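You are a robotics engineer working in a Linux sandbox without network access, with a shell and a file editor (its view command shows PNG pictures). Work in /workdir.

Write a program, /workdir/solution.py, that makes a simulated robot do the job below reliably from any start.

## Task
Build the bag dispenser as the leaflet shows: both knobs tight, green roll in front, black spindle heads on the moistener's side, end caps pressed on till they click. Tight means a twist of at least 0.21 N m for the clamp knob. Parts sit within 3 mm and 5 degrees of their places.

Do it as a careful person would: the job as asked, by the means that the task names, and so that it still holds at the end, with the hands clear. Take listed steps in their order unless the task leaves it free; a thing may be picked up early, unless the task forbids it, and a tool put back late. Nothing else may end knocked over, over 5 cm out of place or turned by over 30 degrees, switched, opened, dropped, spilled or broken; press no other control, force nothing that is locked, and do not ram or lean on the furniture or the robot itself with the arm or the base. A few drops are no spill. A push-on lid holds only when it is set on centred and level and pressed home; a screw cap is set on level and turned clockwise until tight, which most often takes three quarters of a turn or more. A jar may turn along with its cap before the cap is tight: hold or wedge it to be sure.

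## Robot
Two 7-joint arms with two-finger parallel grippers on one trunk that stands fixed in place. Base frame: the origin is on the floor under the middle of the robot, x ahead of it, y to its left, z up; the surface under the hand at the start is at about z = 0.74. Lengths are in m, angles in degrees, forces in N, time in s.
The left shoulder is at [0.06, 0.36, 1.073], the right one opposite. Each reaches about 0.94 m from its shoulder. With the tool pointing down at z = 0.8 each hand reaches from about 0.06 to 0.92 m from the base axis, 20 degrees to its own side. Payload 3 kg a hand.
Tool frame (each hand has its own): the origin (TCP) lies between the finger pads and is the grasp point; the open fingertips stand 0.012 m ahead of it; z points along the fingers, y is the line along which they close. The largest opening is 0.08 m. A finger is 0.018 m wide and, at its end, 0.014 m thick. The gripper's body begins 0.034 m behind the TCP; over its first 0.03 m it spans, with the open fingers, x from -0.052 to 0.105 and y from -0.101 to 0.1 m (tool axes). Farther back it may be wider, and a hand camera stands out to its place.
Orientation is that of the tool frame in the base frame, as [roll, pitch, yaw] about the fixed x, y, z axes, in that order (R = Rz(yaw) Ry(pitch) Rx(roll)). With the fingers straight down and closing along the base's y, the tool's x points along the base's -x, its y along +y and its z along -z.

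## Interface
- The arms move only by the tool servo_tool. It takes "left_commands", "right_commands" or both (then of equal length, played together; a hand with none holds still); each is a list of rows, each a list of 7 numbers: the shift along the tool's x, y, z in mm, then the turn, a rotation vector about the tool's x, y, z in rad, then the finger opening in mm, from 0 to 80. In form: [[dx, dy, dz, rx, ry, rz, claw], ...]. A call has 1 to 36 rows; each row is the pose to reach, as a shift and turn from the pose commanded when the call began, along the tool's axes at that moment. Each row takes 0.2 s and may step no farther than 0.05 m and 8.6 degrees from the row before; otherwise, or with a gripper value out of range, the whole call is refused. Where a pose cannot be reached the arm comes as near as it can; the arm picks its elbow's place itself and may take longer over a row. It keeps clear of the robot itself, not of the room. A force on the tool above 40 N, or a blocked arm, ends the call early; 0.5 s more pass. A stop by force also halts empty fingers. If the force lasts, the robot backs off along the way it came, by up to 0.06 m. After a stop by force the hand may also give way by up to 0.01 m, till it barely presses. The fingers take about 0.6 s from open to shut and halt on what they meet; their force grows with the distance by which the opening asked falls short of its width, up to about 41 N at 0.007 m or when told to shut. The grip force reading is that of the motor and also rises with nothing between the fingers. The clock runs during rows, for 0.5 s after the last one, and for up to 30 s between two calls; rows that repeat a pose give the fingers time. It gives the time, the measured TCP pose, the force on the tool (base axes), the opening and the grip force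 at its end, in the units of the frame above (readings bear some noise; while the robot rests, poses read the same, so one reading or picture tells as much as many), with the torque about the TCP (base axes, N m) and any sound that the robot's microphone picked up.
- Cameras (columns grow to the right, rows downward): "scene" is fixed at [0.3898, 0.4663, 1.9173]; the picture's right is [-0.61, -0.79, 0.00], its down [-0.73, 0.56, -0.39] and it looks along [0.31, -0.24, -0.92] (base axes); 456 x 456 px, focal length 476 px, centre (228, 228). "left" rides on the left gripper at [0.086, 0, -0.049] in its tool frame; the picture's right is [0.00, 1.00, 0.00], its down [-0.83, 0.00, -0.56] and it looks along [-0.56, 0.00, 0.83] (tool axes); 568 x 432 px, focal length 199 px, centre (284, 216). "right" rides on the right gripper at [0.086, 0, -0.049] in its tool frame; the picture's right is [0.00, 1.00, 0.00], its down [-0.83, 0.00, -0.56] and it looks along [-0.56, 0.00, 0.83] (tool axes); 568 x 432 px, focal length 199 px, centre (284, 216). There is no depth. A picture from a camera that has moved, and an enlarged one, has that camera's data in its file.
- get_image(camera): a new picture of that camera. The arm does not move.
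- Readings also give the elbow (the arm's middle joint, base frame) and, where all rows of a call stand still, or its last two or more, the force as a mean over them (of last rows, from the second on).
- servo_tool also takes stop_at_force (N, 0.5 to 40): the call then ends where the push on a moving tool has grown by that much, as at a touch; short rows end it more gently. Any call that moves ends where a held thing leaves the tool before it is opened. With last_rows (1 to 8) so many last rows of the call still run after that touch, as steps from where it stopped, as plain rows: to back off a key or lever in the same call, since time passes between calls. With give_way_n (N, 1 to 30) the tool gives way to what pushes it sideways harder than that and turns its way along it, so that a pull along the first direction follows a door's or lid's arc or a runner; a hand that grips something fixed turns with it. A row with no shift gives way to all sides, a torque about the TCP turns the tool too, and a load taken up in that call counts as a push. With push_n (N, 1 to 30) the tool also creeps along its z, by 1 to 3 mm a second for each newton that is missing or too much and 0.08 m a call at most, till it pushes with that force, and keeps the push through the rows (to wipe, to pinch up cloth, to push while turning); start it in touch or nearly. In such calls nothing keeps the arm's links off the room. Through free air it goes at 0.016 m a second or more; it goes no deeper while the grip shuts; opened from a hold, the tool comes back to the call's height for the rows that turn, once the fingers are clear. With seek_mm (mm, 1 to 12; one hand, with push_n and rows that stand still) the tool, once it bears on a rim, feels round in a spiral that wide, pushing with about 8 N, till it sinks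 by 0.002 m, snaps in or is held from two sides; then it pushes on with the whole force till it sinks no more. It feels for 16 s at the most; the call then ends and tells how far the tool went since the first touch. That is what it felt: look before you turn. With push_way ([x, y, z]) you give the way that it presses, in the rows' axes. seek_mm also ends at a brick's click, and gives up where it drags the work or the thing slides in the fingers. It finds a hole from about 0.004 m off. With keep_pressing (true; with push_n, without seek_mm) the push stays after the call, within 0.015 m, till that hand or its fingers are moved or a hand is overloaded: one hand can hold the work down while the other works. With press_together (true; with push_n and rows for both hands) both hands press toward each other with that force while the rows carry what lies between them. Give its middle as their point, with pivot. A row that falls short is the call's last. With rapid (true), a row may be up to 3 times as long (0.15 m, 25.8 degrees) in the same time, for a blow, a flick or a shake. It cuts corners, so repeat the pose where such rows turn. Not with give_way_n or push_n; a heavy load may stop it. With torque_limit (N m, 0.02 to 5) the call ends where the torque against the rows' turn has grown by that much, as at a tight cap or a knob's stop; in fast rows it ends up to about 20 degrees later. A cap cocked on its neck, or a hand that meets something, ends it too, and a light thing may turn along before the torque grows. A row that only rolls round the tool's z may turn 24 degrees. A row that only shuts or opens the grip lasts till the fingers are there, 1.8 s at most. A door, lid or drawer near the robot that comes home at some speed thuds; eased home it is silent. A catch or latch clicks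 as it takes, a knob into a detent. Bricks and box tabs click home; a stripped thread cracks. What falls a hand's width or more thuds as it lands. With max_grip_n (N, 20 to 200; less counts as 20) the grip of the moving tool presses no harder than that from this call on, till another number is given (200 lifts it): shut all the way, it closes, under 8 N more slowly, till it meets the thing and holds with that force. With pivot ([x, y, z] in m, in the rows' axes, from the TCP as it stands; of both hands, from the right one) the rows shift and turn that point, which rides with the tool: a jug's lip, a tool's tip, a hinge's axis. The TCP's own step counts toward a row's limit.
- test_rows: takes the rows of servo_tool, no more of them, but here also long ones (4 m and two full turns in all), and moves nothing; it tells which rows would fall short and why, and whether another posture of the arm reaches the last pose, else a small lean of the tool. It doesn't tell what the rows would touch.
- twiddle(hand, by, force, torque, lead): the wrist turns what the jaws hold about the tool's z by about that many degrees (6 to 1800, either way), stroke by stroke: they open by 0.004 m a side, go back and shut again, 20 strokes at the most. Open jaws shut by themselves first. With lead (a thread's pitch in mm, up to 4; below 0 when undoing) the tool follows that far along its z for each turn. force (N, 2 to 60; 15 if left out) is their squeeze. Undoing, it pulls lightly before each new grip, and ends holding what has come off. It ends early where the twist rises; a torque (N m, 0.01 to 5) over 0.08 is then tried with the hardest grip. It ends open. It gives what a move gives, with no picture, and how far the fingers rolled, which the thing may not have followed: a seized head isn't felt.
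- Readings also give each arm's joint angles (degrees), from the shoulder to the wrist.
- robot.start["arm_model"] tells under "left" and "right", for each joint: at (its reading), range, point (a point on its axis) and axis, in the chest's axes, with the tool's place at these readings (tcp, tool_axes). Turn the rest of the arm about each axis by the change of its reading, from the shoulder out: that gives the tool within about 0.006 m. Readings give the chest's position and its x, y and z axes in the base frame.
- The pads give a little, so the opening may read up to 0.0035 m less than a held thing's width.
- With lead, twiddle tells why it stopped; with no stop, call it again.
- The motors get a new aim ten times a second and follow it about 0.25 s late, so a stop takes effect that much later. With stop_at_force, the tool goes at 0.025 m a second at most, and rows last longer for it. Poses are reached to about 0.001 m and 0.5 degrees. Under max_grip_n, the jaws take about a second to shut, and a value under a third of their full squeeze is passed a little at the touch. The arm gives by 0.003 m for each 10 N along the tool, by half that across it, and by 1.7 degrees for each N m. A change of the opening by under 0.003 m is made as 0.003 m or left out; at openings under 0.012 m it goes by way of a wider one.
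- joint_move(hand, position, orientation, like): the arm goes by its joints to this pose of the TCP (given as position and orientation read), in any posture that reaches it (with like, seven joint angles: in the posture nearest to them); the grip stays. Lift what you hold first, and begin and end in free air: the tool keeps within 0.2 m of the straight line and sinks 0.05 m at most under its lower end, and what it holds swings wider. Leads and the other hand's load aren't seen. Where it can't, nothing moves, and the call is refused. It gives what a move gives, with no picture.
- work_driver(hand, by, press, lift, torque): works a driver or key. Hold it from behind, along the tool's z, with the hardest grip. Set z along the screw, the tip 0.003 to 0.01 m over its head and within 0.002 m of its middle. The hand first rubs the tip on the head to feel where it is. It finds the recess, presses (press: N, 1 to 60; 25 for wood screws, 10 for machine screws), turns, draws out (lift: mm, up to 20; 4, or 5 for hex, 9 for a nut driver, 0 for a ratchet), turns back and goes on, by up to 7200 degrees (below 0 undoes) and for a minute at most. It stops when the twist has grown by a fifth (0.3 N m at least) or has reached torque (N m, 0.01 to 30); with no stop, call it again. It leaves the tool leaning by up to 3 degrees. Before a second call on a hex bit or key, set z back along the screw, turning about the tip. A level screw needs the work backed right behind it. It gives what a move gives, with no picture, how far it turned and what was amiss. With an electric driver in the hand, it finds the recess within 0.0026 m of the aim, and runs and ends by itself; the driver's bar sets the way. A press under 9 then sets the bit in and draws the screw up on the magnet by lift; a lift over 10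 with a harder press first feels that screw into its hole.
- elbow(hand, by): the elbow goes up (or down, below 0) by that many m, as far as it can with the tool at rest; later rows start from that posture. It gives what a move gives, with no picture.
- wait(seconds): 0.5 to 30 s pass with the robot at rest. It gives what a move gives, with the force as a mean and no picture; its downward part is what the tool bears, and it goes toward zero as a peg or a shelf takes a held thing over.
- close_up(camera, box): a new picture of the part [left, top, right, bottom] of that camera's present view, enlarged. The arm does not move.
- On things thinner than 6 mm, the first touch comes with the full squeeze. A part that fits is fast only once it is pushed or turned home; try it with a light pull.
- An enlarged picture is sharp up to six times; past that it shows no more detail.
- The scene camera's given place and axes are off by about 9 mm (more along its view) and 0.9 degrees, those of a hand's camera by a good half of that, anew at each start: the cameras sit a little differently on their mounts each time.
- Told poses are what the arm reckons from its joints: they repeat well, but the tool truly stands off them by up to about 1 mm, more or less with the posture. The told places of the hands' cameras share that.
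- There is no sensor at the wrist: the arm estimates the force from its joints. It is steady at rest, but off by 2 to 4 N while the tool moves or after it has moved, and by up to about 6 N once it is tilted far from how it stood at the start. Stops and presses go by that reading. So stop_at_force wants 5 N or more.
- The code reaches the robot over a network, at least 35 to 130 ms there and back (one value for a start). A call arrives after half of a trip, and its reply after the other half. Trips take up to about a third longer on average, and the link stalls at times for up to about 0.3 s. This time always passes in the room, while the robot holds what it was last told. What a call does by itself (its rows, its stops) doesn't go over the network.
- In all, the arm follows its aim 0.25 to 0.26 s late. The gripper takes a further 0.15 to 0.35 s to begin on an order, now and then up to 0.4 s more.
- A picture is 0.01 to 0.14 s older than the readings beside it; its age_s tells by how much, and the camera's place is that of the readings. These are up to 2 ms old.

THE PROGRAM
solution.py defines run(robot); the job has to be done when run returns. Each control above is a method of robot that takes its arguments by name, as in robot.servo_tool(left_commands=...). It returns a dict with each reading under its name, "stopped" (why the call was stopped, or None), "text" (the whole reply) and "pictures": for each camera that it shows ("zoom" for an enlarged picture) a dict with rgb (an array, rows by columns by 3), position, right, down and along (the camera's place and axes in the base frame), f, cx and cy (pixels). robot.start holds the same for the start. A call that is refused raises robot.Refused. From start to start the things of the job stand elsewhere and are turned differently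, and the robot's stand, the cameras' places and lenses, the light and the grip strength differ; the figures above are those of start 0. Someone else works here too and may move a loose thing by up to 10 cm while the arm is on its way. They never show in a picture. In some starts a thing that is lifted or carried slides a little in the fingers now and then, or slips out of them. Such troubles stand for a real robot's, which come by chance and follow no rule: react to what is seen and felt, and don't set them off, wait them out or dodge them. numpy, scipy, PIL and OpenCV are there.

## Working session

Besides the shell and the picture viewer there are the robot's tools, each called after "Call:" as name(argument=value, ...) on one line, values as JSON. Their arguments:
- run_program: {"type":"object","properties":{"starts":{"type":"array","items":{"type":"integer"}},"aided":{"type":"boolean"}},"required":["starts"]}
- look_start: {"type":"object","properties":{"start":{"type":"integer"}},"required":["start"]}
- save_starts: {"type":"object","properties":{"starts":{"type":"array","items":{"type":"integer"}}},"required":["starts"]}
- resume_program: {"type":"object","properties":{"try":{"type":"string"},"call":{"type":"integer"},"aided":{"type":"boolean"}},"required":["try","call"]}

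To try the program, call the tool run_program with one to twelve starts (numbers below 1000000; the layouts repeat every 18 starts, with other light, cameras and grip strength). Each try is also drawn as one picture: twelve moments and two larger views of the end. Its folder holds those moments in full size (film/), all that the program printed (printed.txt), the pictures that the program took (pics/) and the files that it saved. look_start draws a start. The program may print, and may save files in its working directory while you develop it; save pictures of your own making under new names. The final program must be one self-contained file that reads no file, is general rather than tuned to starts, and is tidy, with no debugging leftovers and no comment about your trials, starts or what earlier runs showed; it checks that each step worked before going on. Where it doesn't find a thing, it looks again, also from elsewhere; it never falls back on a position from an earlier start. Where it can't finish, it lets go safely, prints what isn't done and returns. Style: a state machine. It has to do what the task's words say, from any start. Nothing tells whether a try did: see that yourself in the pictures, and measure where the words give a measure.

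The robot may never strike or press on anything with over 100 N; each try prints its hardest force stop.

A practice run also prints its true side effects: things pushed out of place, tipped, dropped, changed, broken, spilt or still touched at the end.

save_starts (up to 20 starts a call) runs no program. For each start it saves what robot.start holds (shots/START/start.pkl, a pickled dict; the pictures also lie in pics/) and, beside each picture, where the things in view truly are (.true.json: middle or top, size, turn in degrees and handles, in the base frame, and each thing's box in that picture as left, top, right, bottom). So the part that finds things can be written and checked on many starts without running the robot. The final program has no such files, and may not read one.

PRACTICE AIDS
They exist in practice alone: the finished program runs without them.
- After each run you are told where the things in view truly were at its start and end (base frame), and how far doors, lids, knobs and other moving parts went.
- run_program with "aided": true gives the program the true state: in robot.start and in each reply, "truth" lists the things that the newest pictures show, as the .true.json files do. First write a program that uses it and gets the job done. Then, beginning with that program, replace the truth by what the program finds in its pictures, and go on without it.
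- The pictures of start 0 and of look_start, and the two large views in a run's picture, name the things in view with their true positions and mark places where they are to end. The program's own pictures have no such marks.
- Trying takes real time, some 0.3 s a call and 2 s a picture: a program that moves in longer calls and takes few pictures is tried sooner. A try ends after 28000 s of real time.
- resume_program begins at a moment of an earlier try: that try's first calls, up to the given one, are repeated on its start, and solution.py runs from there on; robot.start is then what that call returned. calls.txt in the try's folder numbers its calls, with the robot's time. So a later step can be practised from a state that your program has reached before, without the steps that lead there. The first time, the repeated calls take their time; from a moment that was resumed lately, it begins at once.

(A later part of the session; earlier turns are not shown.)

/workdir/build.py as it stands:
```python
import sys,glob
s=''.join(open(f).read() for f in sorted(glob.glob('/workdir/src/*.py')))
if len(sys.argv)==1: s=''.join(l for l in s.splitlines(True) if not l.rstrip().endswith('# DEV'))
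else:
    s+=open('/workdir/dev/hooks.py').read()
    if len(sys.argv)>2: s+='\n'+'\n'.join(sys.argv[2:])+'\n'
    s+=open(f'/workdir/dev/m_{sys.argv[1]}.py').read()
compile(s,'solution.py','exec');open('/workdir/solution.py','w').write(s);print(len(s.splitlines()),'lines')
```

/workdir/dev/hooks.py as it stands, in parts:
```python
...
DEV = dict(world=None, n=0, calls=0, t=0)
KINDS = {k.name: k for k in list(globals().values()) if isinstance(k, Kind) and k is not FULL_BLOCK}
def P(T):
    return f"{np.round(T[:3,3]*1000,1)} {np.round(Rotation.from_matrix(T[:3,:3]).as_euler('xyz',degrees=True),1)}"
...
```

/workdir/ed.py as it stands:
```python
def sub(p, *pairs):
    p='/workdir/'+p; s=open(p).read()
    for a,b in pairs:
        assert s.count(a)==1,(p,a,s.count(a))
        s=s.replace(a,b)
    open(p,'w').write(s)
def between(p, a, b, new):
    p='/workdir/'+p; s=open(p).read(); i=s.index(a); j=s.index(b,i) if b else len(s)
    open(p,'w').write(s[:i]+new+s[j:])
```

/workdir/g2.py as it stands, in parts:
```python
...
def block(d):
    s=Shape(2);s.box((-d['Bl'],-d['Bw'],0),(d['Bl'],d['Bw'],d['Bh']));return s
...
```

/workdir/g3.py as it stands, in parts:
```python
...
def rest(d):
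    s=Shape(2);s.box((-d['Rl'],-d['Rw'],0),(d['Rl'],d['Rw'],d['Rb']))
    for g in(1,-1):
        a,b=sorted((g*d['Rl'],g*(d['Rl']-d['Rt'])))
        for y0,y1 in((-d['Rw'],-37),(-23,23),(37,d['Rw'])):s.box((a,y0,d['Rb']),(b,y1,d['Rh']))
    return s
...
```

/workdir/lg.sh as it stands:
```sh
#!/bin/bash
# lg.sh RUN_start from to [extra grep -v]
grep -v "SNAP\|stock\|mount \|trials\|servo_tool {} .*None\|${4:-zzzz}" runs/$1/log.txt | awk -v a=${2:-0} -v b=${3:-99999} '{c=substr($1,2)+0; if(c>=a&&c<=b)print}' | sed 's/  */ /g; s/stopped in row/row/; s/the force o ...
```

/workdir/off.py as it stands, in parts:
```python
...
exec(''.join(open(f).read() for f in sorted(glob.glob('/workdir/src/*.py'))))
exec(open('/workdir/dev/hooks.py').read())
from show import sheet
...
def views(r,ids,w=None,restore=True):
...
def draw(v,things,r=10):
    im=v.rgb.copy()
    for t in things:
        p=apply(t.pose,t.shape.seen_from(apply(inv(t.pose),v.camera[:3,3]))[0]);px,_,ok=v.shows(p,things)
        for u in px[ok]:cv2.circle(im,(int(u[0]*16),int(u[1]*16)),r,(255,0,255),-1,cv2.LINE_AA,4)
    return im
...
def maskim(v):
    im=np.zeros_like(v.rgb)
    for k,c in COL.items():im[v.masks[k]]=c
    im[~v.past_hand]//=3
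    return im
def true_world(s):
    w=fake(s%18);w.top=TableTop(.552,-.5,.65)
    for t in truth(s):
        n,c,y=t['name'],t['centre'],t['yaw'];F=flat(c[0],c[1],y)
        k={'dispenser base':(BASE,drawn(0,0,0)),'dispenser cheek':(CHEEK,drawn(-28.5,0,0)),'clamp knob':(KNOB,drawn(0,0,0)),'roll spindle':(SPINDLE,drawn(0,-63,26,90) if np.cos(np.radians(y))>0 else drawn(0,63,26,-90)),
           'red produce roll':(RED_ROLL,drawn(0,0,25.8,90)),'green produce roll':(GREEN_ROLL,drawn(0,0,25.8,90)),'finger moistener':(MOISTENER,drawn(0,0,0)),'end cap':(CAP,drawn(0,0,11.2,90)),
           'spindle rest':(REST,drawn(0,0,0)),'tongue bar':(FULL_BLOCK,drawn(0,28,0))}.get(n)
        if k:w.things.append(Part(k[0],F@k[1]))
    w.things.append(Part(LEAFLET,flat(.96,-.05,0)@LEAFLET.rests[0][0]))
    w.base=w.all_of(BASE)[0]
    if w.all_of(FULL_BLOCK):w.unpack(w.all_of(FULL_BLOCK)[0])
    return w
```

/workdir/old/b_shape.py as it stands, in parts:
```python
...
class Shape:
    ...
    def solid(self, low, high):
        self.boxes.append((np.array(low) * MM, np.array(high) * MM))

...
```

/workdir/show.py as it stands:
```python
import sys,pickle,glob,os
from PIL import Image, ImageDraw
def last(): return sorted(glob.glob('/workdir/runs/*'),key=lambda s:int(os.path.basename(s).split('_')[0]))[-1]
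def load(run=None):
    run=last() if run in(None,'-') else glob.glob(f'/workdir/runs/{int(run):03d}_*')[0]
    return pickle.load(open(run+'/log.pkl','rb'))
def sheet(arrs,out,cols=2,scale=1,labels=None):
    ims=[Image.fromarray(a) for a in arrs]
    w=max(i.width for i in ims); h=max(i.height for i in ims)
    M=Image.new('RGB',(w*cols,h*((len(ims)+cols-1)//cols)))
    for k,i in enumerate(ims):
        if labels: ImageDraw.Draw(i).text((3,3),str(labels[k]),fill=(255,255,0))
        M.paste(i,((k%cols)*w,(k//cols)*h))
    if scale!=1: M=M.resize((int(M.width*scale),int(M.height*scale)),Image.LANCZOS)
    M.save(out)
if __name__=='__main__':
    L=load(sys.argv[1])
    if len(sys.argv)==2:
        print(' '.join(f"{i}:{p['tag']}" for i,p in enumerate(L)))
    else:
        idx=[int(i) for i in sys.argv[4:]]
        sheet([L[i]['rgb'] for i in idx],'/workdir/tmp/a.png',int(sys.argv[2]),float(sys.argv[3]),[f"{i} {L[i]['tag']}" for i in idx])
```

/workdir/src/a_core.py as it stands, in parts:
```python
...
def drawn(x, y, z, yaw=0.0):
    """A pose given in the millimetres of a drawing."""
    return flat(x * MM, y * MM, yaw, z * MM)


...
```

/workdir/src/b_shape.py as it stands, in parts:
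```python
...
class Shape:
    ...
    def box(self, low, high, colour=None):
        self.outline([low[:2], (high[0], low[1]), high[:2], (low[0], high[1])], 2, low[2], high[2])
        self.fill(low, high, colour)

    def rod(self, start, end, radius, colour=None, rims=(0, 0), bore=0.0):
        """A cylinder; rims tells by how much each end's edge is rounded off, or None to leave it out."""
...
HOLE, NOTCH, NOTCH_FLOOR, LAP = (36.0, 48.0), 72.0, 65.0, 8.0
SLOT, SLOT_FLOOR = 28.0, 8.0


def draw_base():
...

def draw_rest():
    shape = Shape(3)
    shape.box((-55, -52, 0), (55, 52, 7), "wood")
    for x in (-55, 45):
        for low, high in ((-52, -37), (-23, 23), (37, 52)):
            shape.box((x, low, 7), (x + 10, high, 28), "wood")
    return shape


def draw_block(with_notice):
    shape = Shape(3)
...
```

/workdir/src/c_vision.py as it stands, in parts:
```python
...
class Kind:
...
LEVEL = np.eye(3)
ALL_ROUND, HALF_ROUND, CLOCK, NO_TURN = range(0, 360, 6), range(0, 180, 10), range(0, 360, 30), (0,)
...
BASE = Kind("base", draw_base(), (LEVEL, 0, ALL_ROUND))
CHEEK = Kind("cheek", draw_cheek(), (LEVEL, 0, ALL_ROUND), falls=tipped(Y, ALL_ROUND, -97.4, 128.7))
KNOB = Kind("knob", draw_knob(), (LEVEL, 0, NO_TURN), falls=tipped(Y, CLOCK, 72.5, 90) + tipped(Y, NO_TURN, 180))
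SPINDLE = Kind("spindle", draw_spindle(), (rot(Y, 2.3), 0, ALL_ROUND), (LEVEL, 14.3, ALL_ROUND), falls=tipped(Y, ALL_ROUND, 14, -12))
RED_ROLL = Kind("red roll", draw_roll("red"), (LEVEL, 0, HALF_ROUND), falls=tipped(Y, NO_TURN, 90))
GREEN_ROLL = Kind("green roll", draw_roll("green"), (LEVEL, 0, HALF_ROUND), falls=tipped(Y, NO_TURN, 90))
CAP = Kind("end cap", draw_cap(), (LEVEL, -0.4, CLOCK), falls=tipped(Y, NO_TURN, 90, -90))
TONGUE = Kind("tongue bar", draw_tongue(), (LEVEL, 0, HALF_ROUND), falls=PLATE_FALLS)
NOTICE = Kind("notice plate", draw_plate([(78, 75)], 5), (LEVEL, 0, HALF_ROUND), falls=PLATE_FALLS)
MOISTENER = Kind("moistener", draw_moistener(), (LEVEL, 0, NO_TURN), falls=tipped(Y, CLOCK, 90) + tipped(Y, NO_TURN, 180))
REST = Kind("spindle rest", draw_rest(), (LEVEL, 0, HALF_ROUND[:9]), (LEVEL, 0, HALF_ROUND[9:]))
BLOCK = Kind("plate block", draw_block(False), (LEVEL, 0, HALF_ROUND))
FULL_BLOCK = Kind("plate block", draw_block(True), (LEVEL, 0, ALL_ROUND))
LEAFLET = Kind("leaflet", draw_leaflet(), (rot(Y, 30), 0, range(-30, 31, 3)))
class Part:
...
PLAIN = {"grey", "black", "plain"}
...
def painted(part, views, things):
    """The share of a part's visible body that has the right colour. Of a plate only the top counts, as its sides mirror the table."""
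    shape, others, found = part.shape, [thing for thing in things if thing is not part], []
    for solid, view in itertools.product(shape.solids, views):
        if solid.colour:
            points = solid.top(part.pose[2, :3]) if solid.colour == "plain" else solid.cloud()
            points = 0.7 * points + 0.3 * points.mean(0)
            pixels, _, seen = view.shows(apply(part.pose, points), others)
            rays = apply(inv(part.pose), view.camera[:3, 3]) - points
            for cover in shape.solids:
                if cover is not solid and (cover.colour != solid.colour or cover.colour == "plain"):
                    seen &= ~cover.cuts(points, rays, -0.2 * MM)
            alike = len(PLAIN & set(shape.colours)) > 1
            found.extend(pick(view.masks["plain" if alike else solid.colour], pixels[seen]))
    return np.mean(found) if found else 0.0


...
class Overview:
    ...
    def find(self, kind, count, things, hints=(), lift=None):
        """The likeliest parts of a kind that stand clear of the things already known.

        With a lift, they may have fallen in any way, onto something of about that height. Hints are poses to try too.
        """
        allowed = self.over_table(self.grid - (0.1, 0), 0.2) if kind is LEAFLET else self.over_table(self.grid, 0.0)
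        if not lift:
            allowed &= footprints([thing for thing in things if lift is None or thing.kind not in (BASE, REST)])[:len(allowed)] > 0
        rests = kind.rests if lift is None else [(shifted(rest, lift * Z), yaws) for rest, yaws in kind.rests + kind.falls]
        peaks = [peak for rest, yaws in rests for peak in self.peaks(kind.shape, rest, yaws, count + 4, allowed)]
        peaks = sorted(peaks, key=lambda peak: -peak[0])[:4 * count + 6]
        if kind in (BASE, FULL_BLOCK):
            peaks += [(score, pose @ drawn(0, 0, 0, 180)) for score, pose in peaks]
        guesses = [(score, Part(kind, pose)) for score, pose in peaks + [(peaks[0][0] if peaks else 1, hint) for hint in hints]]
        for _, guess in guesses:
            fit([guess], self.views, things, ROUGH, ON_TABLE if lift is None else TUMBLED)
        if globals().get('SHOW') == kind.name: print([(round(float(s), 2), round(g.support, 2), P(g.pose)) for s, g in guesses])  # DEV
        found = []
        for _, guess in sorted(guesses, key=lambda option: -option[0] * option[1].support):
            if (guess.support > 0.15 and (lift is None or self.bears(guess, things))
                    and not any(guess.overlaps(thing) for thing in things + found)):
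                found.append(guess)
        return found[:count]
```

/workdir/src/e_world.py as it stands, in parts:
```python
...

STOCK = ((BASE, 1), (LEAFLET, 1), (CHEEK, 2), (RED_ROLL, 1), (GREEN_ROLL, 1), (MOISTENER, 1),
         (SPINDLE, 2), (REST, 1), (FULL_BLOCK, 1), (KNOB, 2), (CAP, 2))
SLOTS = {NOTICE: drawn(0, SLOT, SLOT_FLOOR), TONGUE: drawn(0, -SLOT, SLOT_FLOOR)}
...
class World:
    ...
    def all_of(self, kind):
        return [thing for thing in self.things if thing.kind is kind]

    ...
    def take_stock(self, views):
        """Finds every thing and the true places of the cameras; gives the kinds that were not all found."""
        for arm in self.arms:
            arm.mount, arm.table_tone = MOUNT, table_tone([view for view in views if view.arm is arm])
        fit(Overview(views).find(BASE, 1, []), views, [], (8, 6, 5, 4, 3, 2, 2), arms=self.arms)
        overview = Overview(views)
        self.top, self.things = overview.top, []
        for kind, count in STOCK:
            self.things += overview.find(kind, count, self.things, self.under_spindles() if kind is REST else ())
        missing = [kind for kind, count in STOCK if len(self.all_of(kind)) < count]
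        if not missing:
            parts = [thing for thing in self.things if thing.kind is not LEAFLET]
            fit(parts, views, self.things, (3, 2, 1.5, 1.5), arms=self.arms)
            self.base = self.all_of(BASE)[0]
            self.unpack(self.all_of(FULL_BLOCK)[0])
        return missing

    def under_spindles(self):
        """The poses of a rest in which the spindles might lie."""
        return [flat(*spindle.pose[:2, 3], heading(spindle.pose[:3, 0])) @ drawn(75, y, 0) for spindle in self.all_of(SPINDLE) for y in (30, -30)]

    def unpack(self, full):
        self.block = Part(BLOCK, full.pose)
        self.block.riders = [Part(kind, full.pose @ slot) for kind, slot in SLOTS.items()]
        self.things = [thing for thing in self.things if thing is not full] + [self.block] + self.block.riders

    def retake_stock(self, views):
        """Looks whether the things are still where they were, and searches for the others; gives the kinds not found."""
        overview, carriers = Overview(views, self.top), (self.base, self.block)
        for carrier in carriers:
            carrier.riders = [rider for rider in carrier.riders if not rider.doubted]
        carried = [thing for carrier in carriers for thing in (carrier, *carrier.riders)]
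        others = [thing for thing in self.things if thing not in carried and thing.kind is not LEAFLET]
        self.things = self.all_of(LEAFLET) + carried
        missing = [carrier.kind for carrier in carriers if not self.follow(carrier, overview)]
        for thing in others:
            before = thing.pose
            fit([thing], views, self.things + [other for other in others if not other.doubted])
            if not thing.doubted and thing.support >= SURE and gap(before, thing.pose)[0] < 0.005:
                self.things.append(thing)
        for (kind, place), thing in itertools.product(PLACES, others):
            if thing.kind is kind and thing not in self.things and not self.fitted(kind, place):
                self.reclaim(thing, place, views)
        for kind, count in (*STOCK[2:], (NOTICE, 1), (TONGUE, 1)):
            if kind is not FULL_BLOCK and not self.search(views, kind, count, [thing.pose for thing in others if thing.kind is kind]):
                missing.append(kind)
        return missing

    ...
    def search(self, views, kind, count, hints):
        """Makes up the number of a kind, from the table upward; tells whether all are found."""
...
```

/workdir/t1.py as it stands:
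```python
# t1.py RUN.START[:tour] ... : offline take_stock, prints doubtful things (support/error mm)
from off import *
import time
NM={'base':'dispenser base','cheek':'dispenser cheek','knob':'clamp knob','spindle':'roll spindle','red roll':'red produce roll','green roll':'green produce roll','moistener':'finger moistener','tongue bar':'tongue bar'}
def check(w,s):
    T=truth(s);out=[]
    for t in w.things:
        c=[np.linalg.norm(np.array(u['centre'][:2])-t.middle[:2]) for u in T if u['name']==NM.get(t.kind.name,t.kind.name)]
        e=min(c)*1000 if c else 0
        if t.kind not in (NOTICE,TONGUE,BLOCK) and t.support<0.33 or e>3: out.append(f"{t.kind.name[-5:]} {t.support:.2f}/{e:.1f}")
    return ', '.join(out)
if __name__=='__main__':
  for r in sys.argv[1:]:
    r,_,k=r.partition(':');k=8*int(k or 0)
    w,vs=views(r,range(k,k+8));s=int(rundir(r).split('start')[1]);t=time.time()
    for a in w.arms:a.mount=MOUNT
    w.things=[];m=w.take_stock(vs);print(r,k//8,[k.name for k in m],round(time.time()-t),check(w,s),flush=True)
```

```bash
cd /workdir && python3 - <<'EOF'
from ed import *
sub('src/b_shape.py', ('def draw_rest():', 'def draw_rest(with_spindles):'),
('''            shape.box((x, low, 7), (x + 10, high, 28), "wood")
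''', '''            shape.box((x, low, 7), (x + 10, high, 28), "wood")
    for x, y, z in CRADLES if with_spindles else ():
        shape.rod((x - 20, y, z), (x, y, z), 11.7, "black")
        shape.rod((x, y, z), (x + 140, y, z), 6, "grey")
'''), ('SLOT, SLOT_FLOOR = 28.0, 8.0\n', 'SLOT, SLOT_FLOOR = 28.0, 8.0\nCRADLES = ((-75, 30, 26), (-75, -30, 26))\n'))
sub('src/c_vision.py', ('''REST = Kind("spindle rest", draw_rest(), (LEVEL, 0, HALF_ROUND[:9]), (LEVEL, 0, HALF_ROUND[9:]))
''', '''REST = Kind("spindle rest", draw_rest(False), (LEVEL, 0, HALF_ROUND[:9]), (LEVEL, 0, HALF_ROUND[9:]))
FULL_REST = Kind("spindle rest", draw_rest(True), (LEVEL, 0, ALL_ROUND))
'''), ('            alike = len(PLAIN & set(shape.colours)) > 1\n', '            alike = solid.colour in PLAIN and len(PLAIN & set(shape.colours)) > 1\n'),
("        if globals().get('SHOW') == kind.name: print([(round(float(s), 2), round(g.support, 2), P(g.pose)) for s, g in guesses])  # DEV\n", "        if globals().get('SHOW'): print(kind.name[-5:], [(round(float(s), 2), round(float(g.support), 2)) for s, g in sorted(guesses, key=lambda o: -o[0] * o[1].support)[:count + 1]], end=' ')  # DEV\n"))
between('src/e_world.py', 'STOCK = (', 'SLOTS = ', '''STOCK = ((BASE, 1), (LEAFLET, 1), (CHEEK, 2), (RED_ROLL, 1), (GREEN_ROLL, 1), (FULL_REST, 1), (FULL_BLOCK, 1),
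         (MOISTENER, 1), (KNOB, 2), (CAP, 2))
MOVABLES = ((CHEEK, 2), (RED_ROLL, 1), (GREEN_ROLL, 1), (MOISTENER, 1), (REST, 1), (SPINDLE, 2), (KNOB, 2), (CAP, 2),
            (NOTICE, 1), (TONGUE, 1))
''')
between('src/e_world.py', '    def under_spindles', '    def retake_stock', '''    def unpack(self, rest, block):
        """Tells apart the holders and what they hold."""
        self.block = Part(BLOCK, block.pose)
        self.block.riders = [Part(kind, block.pose @ slot) for kind, slot in SLOTS.items()]
        self.things = [thing for thing in self.things if thing not in (rest, block)] + [self.block, *self.block.riders]
        self.things += [Part(REST, rest.pose)] + [Part(SPINDLE, rest.pose @ drawn(*cradle)) for cradle in CRADLES]

''')
sub('src/e_world.py', (', self.under_spindles() if kind is REST else ())', ')'), ('self.unpack(self.all_of(FULL_BLOCK)[0])', 'self.unpack(*self.all_of(FULL_REST), *self.all_of(FULL_BLOCK))'),
('''        for kind, count in (*STOCK[2:], (NOTICE, 1), (TONGUE, 1)):
            if kind is not FULL_BLOCK and not self.search(''', '''        for kind, count in MOVABLES:
            if not self.search('''))
sub('dev/hooks.py', ('and k is not FULL_BLOCK}', 'and k not in (FULL_BLOCK, FULL_REST)}'))
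sub('off.py', ("    if w.all_of(FULL_BLOCK):w.unpack(w.all_of(FULL_BLOCK)[0])", "    if w.all_of(FULL_BLOCK):\n        n=len(w.things);w.unpack(Part(REST,np.eye(4)),w.all_of(FULL_BLOCK)[0]);w.things=w.things[:-3]"))
sub('t1.py', ("if t.kind not in (NOTICE,TONGUE,BLOCK) and", "if t.kind not in (NOTICE,TONGUE,BLOCK,REST,SPINDLE) and"), ("import time\n", "import time, off\noff.SHOW=os.environ.get('SHOW')\n"))
EOF
export SHOW=1; (timeout 570 python3 t1.py 18.20 18.21 18.22 18.23 18.24 18.26 18.27 18.29 18.30 18.31 18.32 18.34 40.36 40.39 40.41 40.44 42.50 42.51 42.57 44.74:1 44.74:2 44.74:3 44.74:5 > tmp/k1.txt 2>&1 &  timeout 570 python3 t1.py 44.72 44.73 44.74 44.75 44.76 44.77 41.47 41.48 41.49 43.68 43.69 43.59 44.72:1 44.72:2 44.73:1 44.73:2 44.75:1 44.75:2 44.76:1 44.76:2 44.76:5 44.77:1 44.77:2 > tmp/k2.txt 2>&1; wait); cat tmp/k1.txt tmp/k2.txt > tmp/k3.txt; python3 - <<'EOF'
import re,collections
R=collections.defaultdict(list)
for l in open('/workdir/tmp/k3.txt'):
    tail=l[l.rindex(')]')+3:].strip()
    if not re.fullmatch(r'\S+ \d \[\] \d+',tail): print(tail)
    for n,v in re.findall(r'([a-z ]{4,5}) (\[\(.*?\)\])',l):
        v=eval(v); c=2 if n in('cheek',' knob','knob','d cap') else 1
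        if len(v)>c: R[n].append((round(v[c][0]*v[c][1]/(v[c-1][0]*v[c-1][1]),2),v[c-1],tail.split()[0]))
for n,v in R.items(): print(n, sorted(v)[-3:], 'minsup', min(x[1][1] for x in v))
EOF
```

```text
18.34 0 [] 20 d cap 0.30/4.2
40.41 0 [] 18 tener 0.33/1.5, d cap 0.29/2.8, block 0.00/3.1, plate 0.00/4.1, e bar 0.00/3.3
42.51 0 [] 19 d cap 0.33/0.9, d cap 0.31/1.6
44.74 1 [] 19 d cap 0.29/1.3
44.74 0 [] 18 d cap 0.31/2.2
44.73 2 [] 17 aflet 0.26/0.0
base [(0.84, (0.63, 0.45), '41.49'), (0.84, (0.64, 0.49), '40.36'), (0.87, (0.55, 0.4), '44.72')] minsup 0.3
 base [(0.8, (0.67, 0.6), '44.73'), (0.82, (0.7, 0.62), '18.31'), (0.84, (0.63, 0.56), '44.73')] minsup 0.53
aflet [(0.81, (0.39, 0.59), '41.49'), (0.93, (0.32, 0.43), '44.75'), (0.94, (0.31, 0.5), '44.72')] minsup 0.26
cheek [(0.36, (0.56, 0.39), '42.57'), (0.37, (0.51, 0.49), '44.75'), (0.47, (0.57, 0.3), '40.41')] minsup 0.3
 roll [(0.41, (0.65, 0.56), '44.73'), (0.42, (0.65, 0.44), '44.73'), (0.51, (0.57, 0.41), '40.41')] minsup 0.39
 rest [(0.26, (0.5, 0.51), '18.34'), (0.28, (0.54, 0.33), '43.59'), (0.29, (0.51, 0.35), '44.75')] minsup 0.28
block [(0.75, (0.52, 0.63), '18.34'), (0.79, (0.53, 0.58), '18.26'), (0.81, (0.53, 0.54), '40.44')] minsup 0.26
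 knob [(0.07, (0.49, 0.41), '44.75'), (0.07, (0.6, 0.54), '44.72'), (0.13, (0.56, 0.43), '40.41')] minsup 0.33
d cap [(0.0, (0.82, 0.45), '18.32'), (0.0, (0.85, 0.4), '44.77'), (0.01, (0.72, 0.36), '18.24')] minsup 0.19
tener [(0.02, (0.45, 0.43), '44.75'), (0.05, (0.46, 0.38), '42.51'), (0.1, (0.46, 0.26), '18.24')] minsup 0.26
```

```bash
cd /workdir && python3 - <<'EOF'
from ed import *
sub('src/c_vision.py', ("peaks += [(score, pose @ drawn(0, 0, 0, 180))", "peaks += [(0.9 * score, pose @ drawn(0, 0, 0, 180))"))
EOF
cat t11.py; (timeout 500 python3 t11.py 43.68 43.59 2>&1 | tail -40 > tmp/k1.txt) & python3 kin.py 0 5 17; python3 t1.py 44.72 44.76:2; wait; cat tmp/k1.txt; python3 build.py full
```

```text
# offline: retake_stock after drops; examine uses the logged close views nearest to the guess
from off import *
import off, time, re
for run in sys.argv[1:]:
    L=open(rundir(run)+'/log.txt').read(); t0=int(re.search(r'v(\d+)\] TOUR',L).group(1)); n=len(glob.glob(rundir(run)+'/v/*'))
    w,vs=views(run,range(t0,n)); snaps=sorted(glob.glob(rundir(run)+'/s/*'),key=lambda s:int(os.path.basename(s)[:-4]))
    restore(w,snaps[0]); tour,close=vs[:8],vs[8:]
    def look_round(part):
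        good=[v for v in close if v.project(part.middle[None])[2][0] and np.linalg.norm(v.camera[:3,3]-part.middle)<.3]
        good.sort(key=lambda v:-v.focal/np.linalg.norm(v.camera[:3,3]-part.middle)); print('      guess',part.kind.name,round(part.support,2),P(part.pose),[v.id for v in good[:3]]); return good[:3] or tour
    w.look_round=look_round
    for k in (NOTICE,TONGUE):
        if 'dropped '+k.name in L: w.all_of(k)[0].doubted=True
    old=list(w.things); t=time.time(); miss=w.retake_stock(tour)
    print(run,'missing',[k.name for k in miss],round(time.time()-t))
    for x in w.things:
        if x not in old: print('  new',x.kind.name,np.round(x.middle,3),P(x.pose)[-22:],round(x.support,2))
0 OK  7s sim 620 hauls 13 takes 14 {'end': 1} {} set()
5 OK  6s sim 560 hauls 7 takes 15 {'knob': 1, 'end': 1} {} set()
17 OK  8s sim 566 hauls 5 takes 16 {'cheek': 1, 'red': 1, 'end': 1} {} set()
44.72 0 [] 16 
44.76 2 [] 16 
  new spindle [ 0.69 -0.21  0.75] 7] [ -0.    2.3 123.2] 0.57
  new knob [ 0.63 -0.05  0.76] 5 740. ] [ 0.  0. -0.] 0.61
  new knob [ 0.68 -0.13  0.76] 1.7  740. ] [0. 0. 0.] 0.49
  new end cap [0.63 0.42 0.75] 51.5] [  0.   0. -87.] 0.83
  new end cap [0.63 0.5  0.75] 5] [  0.    0.  -74.4] 0.7
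  new notice plate [0.69 0.49 0.74] 5] [ 90.    0.  -91.9] 0.77
  new tongue bar [0.77 0.31 0.76] 40. ] [ 0.   0.  89.5] 0.71
[18 0s v0]    trials base [0.65 0.65]
[18 0s v0]    trials plate block [0.65 0.65]
[18 0s v0]    trials knob [0.02 0.02 0.02]
[18 0s v0]    trials knob [0.02 0.02 0.02]
[18 0s v0]    trials knob [0.01 0.01 0.  ]
[18 0s v0]    trials knob [0.01 0.01 0.  ]
[18 0s v0]    trials spindle [0.07 0.08 0.06]
[18 0s v0]    trials end cap [0. 0. 0.]
[18 0s v0]    trials spindle [0.08 0.07 0.07]
[18 0s v0]    trials end cap [0. 0. 0.]
      guess cheek 0.69 [ 819.2 -250.6  740.2] [ -0.1   0.  -94.3] [40, 38, 39]
[18 0s v0]    examine cheek 0.84 [ 819.2 -251.3  740.3] [ -0.2   0.3 -94.5]
      guess moistener 0.46 [ 740.  -303.5  740. ] [ 1.8 -0.5 -0. ] [34, 39, 38]
[18 0s v0]    trials moistener [0.48 0.09 0.08 0.06 0.04 0.05 0.07 0.05 0.06 0.06 0.07 0.09 0.1  0.2 ]
[18 0s v0]    examine moistener 0.48 [ 739.9 -305.6  741.3] [-2.8  0.1  0.1]
      guess spindle 0.47 [751.9  66.7 752. ] [-0.   0.9 89.3] [42, 41, 43]
[18 0s v0]    examine spindle 0.41 [752.2  65.6 751.5] [-0.   1.7 89.9]
      guess knob 0.57 [ 691.1 -228.   739.7] [ 0.6 -1.8 -0. ] [33, 32, 34]
[18 0s v0]    trials knob [0.5  0.08 0.1  0.15 0.1  0.06 0.11 0.1  0.08 0.07 0.13 0.11 0.1  0.09 0.13 0.14 0.12 0.09 0.12 0.14 0.11 0.1  0.15 0.14 0.12 0.17]
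[18 0s v0]    examine knob 0.5 [ 690.4 -228.6  740.3] [ 0.5  0.9 -0. ]
      guess knob 0.46 [ 622.6 -247.4  740.7] [ 0.6 -0.4  0. ] [30, 31, 29]
[18 0s v0]    trials knob [0.47 0.08 0.1  0.08 0.09 0.08 0.09 0.09 0.08 0.07 0.11 0.12 0.09 0.11 0.12 0.13 0.1  0.11 0.12 0.1  0.1  0.08 0.12 0.14 0.09 0.18]
[18 0s v0]    examine knob 0.47 [ 622.4 -247.6  740.6] [0.2 1.2 0. ]
      guess end cap 0.51 [756.4 334.4 752.3] [14.9 76.9 14.8] [37, 35, 36]
[18 0s v0]    trials end cap [0.38 0.32 0.26 0.53 0.5  0.25 0.39 0.35 0.23 0.52 0.42 0.23 0.32 0.34]
[18 0s v0]    examine end cap 0.53 [758.6 334.  751.3] [-0.1 -1.7 97.5]
43.59 missing [] 32
  new cheek [ 0.82 -0.28  0.78]  ] [  0.    0.  -94.5] 0.84
  new moistener [ 0.74 -0.3   0.76]   740. ] [0.  0.  0.1] 0.48
  new spindle [0.75 0.13 0.75] 51.7] [ 0.   2.3 89.9] 0.41
  new knob [ 0.69 -0.23  0.76]   740. ] [ 0.  0. -0.] 0.5
  new knob [ 0.62 -0.25  0.76]   740. ] [ 0.  0. -0.] 0.47
  new end cap [0.76 0.33 0.75] 51.5] [ 0.   0.  97.5] 0.53
2334 lines
```

Call:
run_program(starts=[90,91,92,93])

```text
start 90: the program ran to its end; ended at 3105 s after 1485 calls; force stops 0; side effects: none; picture: runs/045_start90/film.png
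truly, at the start (base frame, m): dispenser base middle [0.756, 0.109, 0.754], turned -5.0 degrees; dispenser cheek middle [0.857, -0.126, 0.782], turned -49.0 degrees; dispenser cheek middle [0.913, 0.34, 0.782], turned 88.0 degrees; green produce roll middle [0.632, 0.389, 0.765], turned -177.0 degrees; roll spindle middle [0.664, -0.306, 0.766], turned -178.0 degrees; red produce roll middle [0.717, 0.39, 0.765], turned -164.0 degrees; roll spindle middle [0.724, -0.306, 0.766], turned -178.0 degrees; tongue bar middle [0.9, 0.507, 0.771], turned -102.0 degrees; notice plate middle [0.954, 0.496, 0.785], turned -102.0 degrees; finger moistener middle [0.816, -0.339, 0.756], turned -91.0 degrees; clamp knob middle [0.651, -0.091, 0.755], turned -1.0 degrees; clamp knob middle [0.704, -0.175, 0.755], turned -112.0 degrees; end cap middle [0.601, 0.556, 0.751], turned -156.0 degrees; end cap middle [0.823, 0.528, 0.751], turned -178.0 degrees; spindle rest middle [0.694, -0.294, 0.754], turned -90.0 degrees
truly, at the end (base frame, m): dispenser base middle [0.654, 0.097, 0.754], turned -94.0 degrees; dispenser cheek middle [0.648, 0.007, 0.79], turned -94.0 degrees; dispenser cheek middle [0.661, 0.188, 0.79], turned 86.0 degrees; green produce roll middle [0.618, 0.096, 0.792], turned 177.0 degrees; roll spindle middle [0.618, 0.096, 0.795], turned 176.0 degrees; red produce roll middle [0.69, 0.092, 0.792], turned 176.0 degrees; roll spindle middle [0.69, 0.092, 0.795], turned 176.0 degrees; tongue bar middle [0.803, 0.337, 0.771], turned -108.0 degrees; notice plate middle [0.863, 0.315, 0.785], turned -108.0 degrees; finger moistener middle [0.816, -0.339, 0.756], turned -91.0 degrees; clamp knob middle [0.646, -0.018, 0.768], turned -26.0 degrees; clamp knob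 middle [0.663, 0.212, 0.768], turned -165.0 degrees; end cap middle [0.696, 0.171, 0.795], turned -1.0 degrees; end cap middle [0.624, 0.174, 0.795], turned -3.0 degrees; bread bag roll middle [0.674, -0.637, 0.762], turned 0.0 degrees; snack bag roll middle [0.674, -0.712, 0.762], turned 0.0 degrees
While trying to screw both knobs tight: the knob is not where it was thought to be.
While trying to screw both knobs tight: the knob is not where it was thought to be.
While trying to screw both knobs tight: the knob is not where it was thought to be.
While trying to screw both knobs tight: the knob is not where it was thought to be.
While trying to hang the rolls on their spindles: a spindle does not go through.
While trying to hang the rolls on their spindles: a spindle does not go through.
While trying to hang the rolls on their spindles: a spindle does not go through.
While trying to set the notice plate and the tongue bar in their notches: the notice plate has slipped in the fingers.
While trying to find all the parts: not found: notice plate.
While trying to find all the parts: not found: notice plate.
While trying to find all the parts: not found: plate block, notice plate.
While trying to find all the parts: not found: notice plate.
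While trying to set the notice plate and the tongue bar in their notches: the notice plate is not where it was thought to be.
While trying to find all the parts: not found: notice plate.
While trying to find all the parts: not found: plate block, notice plate.
While trying to find all the parts: not found: plate block, notice plate.
While trying to find all the parts: not found: notice plate.
Not done: set the notice plate and the tongue bar in their notches; put the moistener in its ring; check the finished dispenser.

start 91: the program ran to its end; ended at 1651 s after 845 calls; force stops 0; side effects: none; picture: runs/045_start91/film.png
truly, at the start (base frame, m): dispenser base middle [0.703, 0.084, 0.754], turned 57.0 degrees; dispenser cheek middle [0.834, -0.138, 0.782], turned -90.0 degrees; dispenser cheek middle [0.923, 0.15, 0.782], turned -3.0 degrees; green produce roll middle [0.622, 0.349, 0.765], turned 150.0 degrees; roll spindle middle [0.673, -0.312, 0.766], turned 177.0 degrees; red produce roll middle [0.727, 0.343, 0.765], turned 170.0 degrees; roll spindle middle [0.732, -0.317, 0.766], turned 177.0 degrees; tongue bar middle [0.825, 0.456, 0.771], turned -97.0 degrees; notice plate middle [0.881, 0.449, 0.785], turned -97.0 degrees; finger moistener middle [0.843, -0.246, 0.756], turned 41.0 degrees; clamp knob middle [0.67, -0.179, 0.755], turned 97.0 degrees; clamp knob middle [0.679, -0.119, 0.755], turned -100.0 degrees; end cap middle [0.759, 0.434, 0.751], turned -173.0 degrees; end cap middle [0.722, 0.531, 0.751], turned -169.0 degrees; spindle rest middle [0.703, -0.302, 0.754], turned -95.0 degrees; plate block middle [0.853, 0.452, 0.75], turned -97.0 degrees
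truly, at the end (base frame, m): dispenser base middle [0.656, 0.129, 0.754], turned -90.0 degrees; dispenser cheek middle [0.657, 0.038, 0.79], turned -89.0 degrees; dispenser cheek middle [0.655, 0.22, 0.79], turned 90.0 degrees; green produce roll middle [0.62, 0.127, 0.792], turned -179.0 degrees; roll spindle middle [0.692, 0.128, 0.795], turned -179.0 degrees; red produce roll middle [0.692, 0.129, 0.792], turned 179.0 degrees; roll spindle middle [0.62, 0.127, 0.795], turned -179.0 degrees; tongue bar middle [0.584, 0.129, 0.828], turned -89.0 degrees; notice plate middle [0.728, 0.129, 0.842], turned -89.0 degrees; finger moistener middle [0.595, 0.012, 0.764], turned 87.0 degrees; clamp knob middle [0.655, 0.244, 0.768], turned 48.0 degrees; clamp knob middle [0.657, 0.014, 0.768], turned -102.0 degrees; end cap middle [0.619, 0.206, 0.795], turned 180.0 degrees; end cap middle [0.691, 0.207, 0.795], turned 1.0 degrees; bread bag roll middle [0.674, -0.637, 0.762], turned 0.0 degrees; snack bag roll middle [0.674, -0.712, 0.762], turned 0.0 degrees
The dispenser is built.

start 92: the program ran to its end; ended at 2405 s after 1222 calls; force stops 0; side effects: none; picture: runs/045_start92/film.png
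truly, at the start (base frame, m): dispenser base middle [0.773, 0.158, 0.754], turned 156.0 degrees; dispenser cheek middle [0.839, -0.091, 0.782], turned 33.0 degrees; dispenser cheek middle [0.885, 0.379, 0.782], turned 103.0 degrees; green produce roll middle [0.612, 0.482, 0.765], turned -172.0 degrees; roll spindle middle [0.615, -0.215, 0.766], turned 166.0 degrees; red produce roll middle [0.695, 0.429, 0.765], turned -171.0 degrees; roll spindle middle [0.673, -0.232, 0.766], turned 166.0 degrees; tongue bar middle [0.877, 0.579, 0.771], turned -117.0 degrees; notice plate middle [0.926, 0.553, 0.785], turned -117.0 degrees; finger moistener middle [0.84, -0.246, 0.756], turned 35.0 degrees; clamp knob middle [0.648, -0.069, 0.755], turned -74.0 degrees; clamp knob middle [0.724, -0.11, 0.755], turned -86.0 degrees; end cap middle [0.764, 0.504, 0.751], turned -140.0 degrees; end cap middle [0.65, 0.607, 0.751], turned 156.0 degrees; spindle rest middle [0.647, -0.212, 0.754], turned -106.0 degrees
truly, at the end (base frame, m): dispenser base middle [0.644, 0.132, 0.754], turned -89.0 degrees; dispenser cheek middle [0.645, 0.042, 0.79], turned -89.0 degrees; dispenser cheek middle [0.643, 0.223, 0.79], turned 91.0 degrees; green produce roll middle [0.608, 0.128, 0.792], turned 0.0 degrees; roll spindle middle [0.68, 0.13, 0.795], turned 0.0 degrees; red produce roll middle [0.68, 0.13, 0.792], turned -180.0 degrees; roll spindle middle [0.608, 0.128, 0.795], turned -179.0 degrees; tongue bar middle [0.572, 0.13, 0.828], turned -89.0 degrees; notice plate middle [0.716, 0.134, 0.842], turned -89.0 degrees; finger moistener middle [0.583, 0.015, 0.764], turned 80.0 degrees; clamp knob middle [0.645, 0.017, 0.768], turned -92.0 degrees; clamp knob middle [0.642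, 0.247, 0.768], turned -132.0 degrees; end cap middle [0.607, 0.207, 0.795], turned -179.0 degrees; end cap middle [0.679, 0.209, 0.795], turned 179.0 degrees; bread bag roll middle [0.674, -0.587, 0.762], turned 0.0 degrees; snack bag roll middle [0.674, -0.662, 0.762], turned 0.0 degrees
While trying to set the notice plate and the tongue bar in their notches: the notice plate does not go into its place.
While trying to set the notice plate and the tongue bar in their notches: the notice plate does not go into its place.
While trying to set the notice plate and the tongue bar in their notches: the notice plate does not go into its place.
While trying to set the notice plate and the tongue bar in their notches: the notice plate does not go into its place.
While trying to set the notice plate and the tongue bar in their notches: the notice plate does not go into its place.
While trying to check the finished dispenser: the green roll is not where it was thought to be.
While trying to check the finished dispenser: the end cap is not where it was thought to be.
The dispenser is built.

start 93: the program ran to its end; ended at 1867 s after 755 calls; force stops 0; side effects: none; picture: runs/045_start93/film.png
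truly, at the start (base frame, m): dispenser base middle [0.769, 0.058, 0.754], turned 55.0 degrees; dispenser cheek middle [0.864, -0.235, 0.782], turned 66.0 degrees; dispenser cheek middle [0.958, 0.385, 0.782], turned -8.0 degrees; green produce roll middle [0.615, 0.345, 0.765], turned -174.0 degrees; roll spindle middle [0.645, -0.312, 0.766], turned 153.0 degrees; red produce roll middle [0.737, 0.341, 0.765], turned 178.0 degrees; roll spindle middle [0.697, -0.341, 0.766], turned 153.0 degrees; tongue bar middle [0.806, 0.438, 0.771], turned -90.0 degrees; notice plate middle [0.862, 0.438, 0.785], turned -90.0 degrees; finger moistener middle [0.862, -0.381, 0.756], turned -99.0 degrees; clamp knob middle [0.656, -0.175, 0.755], turned -83.0 degrees; clamp knob middle [0.594, -0.178, 0.755], turned -100.0 degrees; end cap middle [0.678, 0.405, 0.751], turned -165.0 degrees; end cap middle [0.634, 0.453, 0.751], turned -171.0 degrees; spindle rest middle [0.677, -0.316, 0.754], turned -120.0 degrees
truly, at the end (base frame, m): dispenser base middle [0.664, 0.071, 0.754], turned -91.0 degrees; dispenser cheek middle [0.664, -0.021, 0.79], turned -91.0 degrees; dispenser cheek middle [0.666, 0.162, 0.79], turned 89.0 degrees; green produce roll middle [0.629, 0.072, 0.792], turned -1.0 degrees; roll spindle middle [0.701, 0.067, 0.795], turned 179.0 degrees; red produce roll middle [0.701, 0.068, 0.792], turned 179.0 degrees; roll spindle middle [0.629, 0.069, 0.795], turned -176.0 degrees; tongue bar middle [0.806, 0.438, 0.771], turned -90.0 degrees; notice plate middle [0.862, 0.438, 0.785], turned -90.0 degrees; finger moistener middle [0.862, -0.381, 0.756], turned -99.0 degrees; clamp knob middle [0.663, -0.044, 0.768], turned -89.0 degrees; clamp knob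 middle [0.666, 0.186, 0.768], turned -107.0 degrees; end cap middle [0.702, 0.146, 0.795], turned -1.0 degrees; end cap middle [0.815, 0.339, 0.751], turned 4.0 degrees; bread bag roll middle [0.674, -0.687, 0.762], turned 0.0 degrees; spindle rest middle [0.677, -0.316, 0.754], turned -120.0 degrees
While trying to press the end caps on: the end cap has slipped in the fingers.
While trying to press the end caps on: there is no place to which a hand can bring the end cap.
While trying to press the end caps on: there is no place to which a hand can bring the end cap.
While trying to press the end caps on: there is no place to which a hand can bring the end cap.
While trying to press the end caps on: there is no place to which a hand can bring the end cap.
While trying to press the end caps on: there is no place to which a hand can bring the end cap.
While trying to press the end caps on: there is no place to which a hand can bring the end cap.
While trying to press the end caps on: there is no place to which a hand can bring the end cap.
Not done: press the end caps on; set the notice plate and the tongue bar in their notches; put the moistener in its ring; check the finished dispenser.
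```

```bash
cd /workdir && grep -n "STATE\|TROUBLE\|CRASH" runs/045_start90/log.txt | grep -v "STATE BASE" | cut -c1-110 | head -24; W=150 ./lg.sh 045_start90 230 420 "touch\|haul" | head -70
```

```text
1:[0 0s v0] STATE SURVEY
71:[127 246s v34] STATE CHEEKS
92:[189 332s v52] STATE KNOBS
96:[199 351s v54] TROUBLE KNOBS the knob is not where it was thought to be
98:[199 351s v54] STATE RECOVER
103:[210 368s v56] STATE SURVEY
132:[241 450s v70] STATE CHEEKS
134:[241 450s v70] STATE KNOBS
138:[250 466s v72] TROUBLE KNOBS the knob is not where it was thought to be
140:[250 466s v72] STATE RECOVER
145:[261 482s v74] STATE SURVEY
173:[285 546s v85] STATE CHEEKS
175:[285 546s v85] STATE KNOBS
178:[292 560s v86] TROUBLE KNOBS the knob is not where it was thought to be
180:[292 560s v86] STATE RECOVER
182:[295 569s v86] STATE SURVEY
210:[319 633s v97] STATE CHEEKS
212:[319 633s v97] STATE KNOBS
216:[327 647s v99] TROUBLE KNOBS the knob is not where it was thought to be
218:[327 647s v99] STATE RECOVER
223:[338 663s v101] STATE SURVEY
251:[362 728s v112] STATE CHEEKS
253:[362 728s v112] STATE KNOBS
309:[554 1319s v164] STATE ROLLS
[233 427s v67] examine spindle rest 0.34 [693.8 -294. 740.4] [0.1 -0.1 89.8]
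[241 450s v70] examine knob 0.35 [646. -99.4 740.5] [0.5 0. -0. ]
[241 450s v70] STATE BASE
[241 450s v70] STATE CHEEKS
[241 450s v70] STATE KNOBS
[241 450s v70] take knob right [646. -99.6 770. ] [-180. 0. -105.] [660.5 -14. 789.7] [180. 0.2 -105.7]
[243 457s v71] measure right knob 0.76 [0.31 -0.09 0. ] [0. 0. 0.]
[250 466s v72] measure right knob held 0.26 [0. 0. 0.] [0. 0. 0.]
[250 466s v72] TROUBLE KNOBS the knob is not where it was thought to be
[250 466s v72] STATE RECOVER
[252 467s v73] measure right knob held 0.26 [0. 0. 0.] [0. 0. 0.]
[257 473s v73] right servo_tool {'stop_at_force': 7} [648.4 -99.9 770. ] [179.9 -0.3 -105.3] F [-1.7 -1.3 1.2] M [0.2 -0.15 0.14] w 28.1 50.6 | None {
[260 476s v74] measure right knob 0.76 [-1.29 0.48 0. ] [0. 0. -0.]
[261 482s v74] STATE SURVEY
[285 546s v85] examine knob 0.36 [646.2 -99.7 740.4] [0.5 0.4 -0. ]
[285 546s v85] STATE BASE
[285 546s v85] STATE CHEEKS
[285 546s v85] STATE KNOBS
[285 546s v85] take knob right [646.3 -99.8 770. ] [-180. 0. -105.] [660.4 -13.9 789.7] [180. 0.2 -105.6]
[287 553s v86] measure right knob 0.71 [0.14 0.34 0. ] [0. 0. 0.]
[292 560s v86] TROUBLE KNOBS the knob is not where it was thought to be
[292 560s v86] STATE RECOVER
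[295 569s v86] STATE SURVEY
[319 633s v97] examine knob 0.38 [584.4 -74.4 740.5] [0.5 0.3 -0. ]
[319 633s v97] STATE BASE
[319 633s v97] STATE CHEEKS
[319 633s v97] STATE KNOBS
[319 633s v97] take knob right [584.5 -74.5 770. ] [-180. 0. -105.] [660.2 -14. 789.7] [180. 0.2 -105.7]
[321 640s v98] measure right knob 0.74 [0.07 -0.37 0. ] [0. 0. 0.]
[327 647s v99] measure right knob held 0.3 [0. 0. 0.] [0. 0. 0.]
[327 647s v99] TROUBLE KNOBS the knob is not where it was thought to be
[327 647s v99] STATE RECOVER
[329 648s v100] measure right knob held 0.28 [0. 0. 0.] [0. 0. 0.]
[334 654s v100] right servo_tool {'stop_at_force': 7} [598.1 -74.5 769.7] [-180. 0. -105.1] F [-1.1 -1.4 1.2] M [0.22 -0.07 -0.03] w 28.1 49.8 | None 
[337 658s v101] measure right knob 0.75 [-1.37 1.49 0. ] [0. 0. -0.]
[338 663s v101] STATE SURVEY
[362 728s v112] examine knob 0.39 [597.1 -75. 739.1] [0.2 0.2 -0. ]
[362 728s v112] STATE BASE
[362 728s v112] STATE CHEEKS
[362 728s v112] STATE KNOBS
[362 728s v112] take knob right [597.2 -75.1 770. ] [-180. 0. -105.] [659.8 -13.5 789.7] [180. 0.2 -105.6]
[364 734s v113] measure right knob 0.77 [0.11 -0.5 0. ] [0. 0. 0.]
[371 743s v114] measure right knob held 0.34 [-0.21 0.06 0.85] [-0.21 0.14 0. ]
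[374 745s v116] sight base 0.66 [2.34 -0.9 -0.25] [0.13 0.02 0.19] knob 0.56 [-0.84 0.96 -0.24] [2.56 0.05 0.01]
[380 749s v118] sight base 0.61 [0.49 0.25 0.08] [0.18 0.01 -0.11] knob 0.61 [-0.19 0.44 -0.4 ] [0.03 0.19 0. ]
[385 757s v118] right servo_tool {'stop_at_force': 8} [660.5 -17. 789.8] [-179.3 -2.1 -105.2] F [-0.9 0.1 0. ] M [0.16 0.05 0.15] w 28.1 50.4 | row 10
[385 757s v118] short [0.27 -0.34 -0.08]
[389 760s v120] sight base 0.63 [-0.11 -0.08 -0.24] [0.22 -0.02 -0.02] knob 0.76 [-0.15 0.07 -0.9 ] [-0.06 -0.01 -0. ]
[389 760s v120] left knob [-0.02 0.2 -0.66]
[392 763s v122] sight base 0.67 [0.27 -0.08 -0.11] [0.15 0.23 -0.04] knob 0.70 [0.67 0.27 -0.12] [-0.11 0.02 0. ]
[403 809s v124] sight base 0.62 [0.04 -0.8 0.12] [0.21 0.09 -0.52] knob 0.67 [-0.36 -2.11 -1.15] [0.02 -0.06 -0. ]
[403 809s v124] wound [7.28 5.6 ] [-0.04 0.16 0.21]
[414 855s v126] sight base 0.58 [0.68 -1.03 -0.19] [0.18 0.02 -0.41] knob 0.67 [0.67 -1.93 -1.86] [0.06 -0.01 0. ]
[414 855s v126] wound [7.28 5.6 3.89] [-0.04 0.16 0.21 -0.01 -0.01 -0.06]
```

```bash
cd /workdir && cat > vw.py <<'EOF'
# vw.py RUN.START cols scale ids : each logged view raw-with-overlay and its colour masks
from off import *
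ims=[]
for i in map(int,sys.argv[4:]):
    w,(v,)=views(sys.argv[1],[i]); ims+=[draw(v,w.things),maskim(v)]
sheet(ims,'/workdir/tmp/a.png',int(sys.argv[2]),float(sys.argv[3]),[i for i in sys.argv[4:] for _ in (0,1)])
EOF
W=200 ./lg.sh 045_start90 189 232 | head -30; python3 vw.py 45.90 4 0.7 53 71 98 113
```

```text
[189 332s v52] sight base 0.63 [-0.32 -0.56 0.02] [0.03 0.18 0.31] cheek 0.64 [0.24 0.01 -0.55] [0.05 -0.06 0.31]
[189 332s v52] left cheek [0.06 0.9 -0.77]
[189 332s v52] STATE KNOBS
[189 332s v52] take knob right [651.4 -89.3 770. ] [-180. 0. -105.] [659.5 -13.7 789.7] [180. 0.2 -105.7]
[192 342s v53] measure right knob 0.76 [-1.17 -1.44 0. ] [0. 0. -0.]
[199 351s v54] measure right knob held 0.23 [0. 0. 0.] [0. 0. 0.]
[199 351s v54] TROUBLE KNOBS the knob is not where it was thought to be
[199 351s v54] STATE RECOVER
[201 353s v55] measure right knob held 0.25 [0. 0. 0.] [0. 0. 0.]
[206 358s v55] right servo_tool {'stop_at_force': 7} [647.8 -100.5 770.1] [179.6 0.2 -104.8] F [-1.7 -1.6 1.1] M [0.2 0.01 -0.07] w 28.1 49.6 | None {}
[209 362s v56] measure right knob 0.73 [-1.47 0.68 0. ] [0. 0. -0.]
[210 368s v56] STATE SURVEY
```

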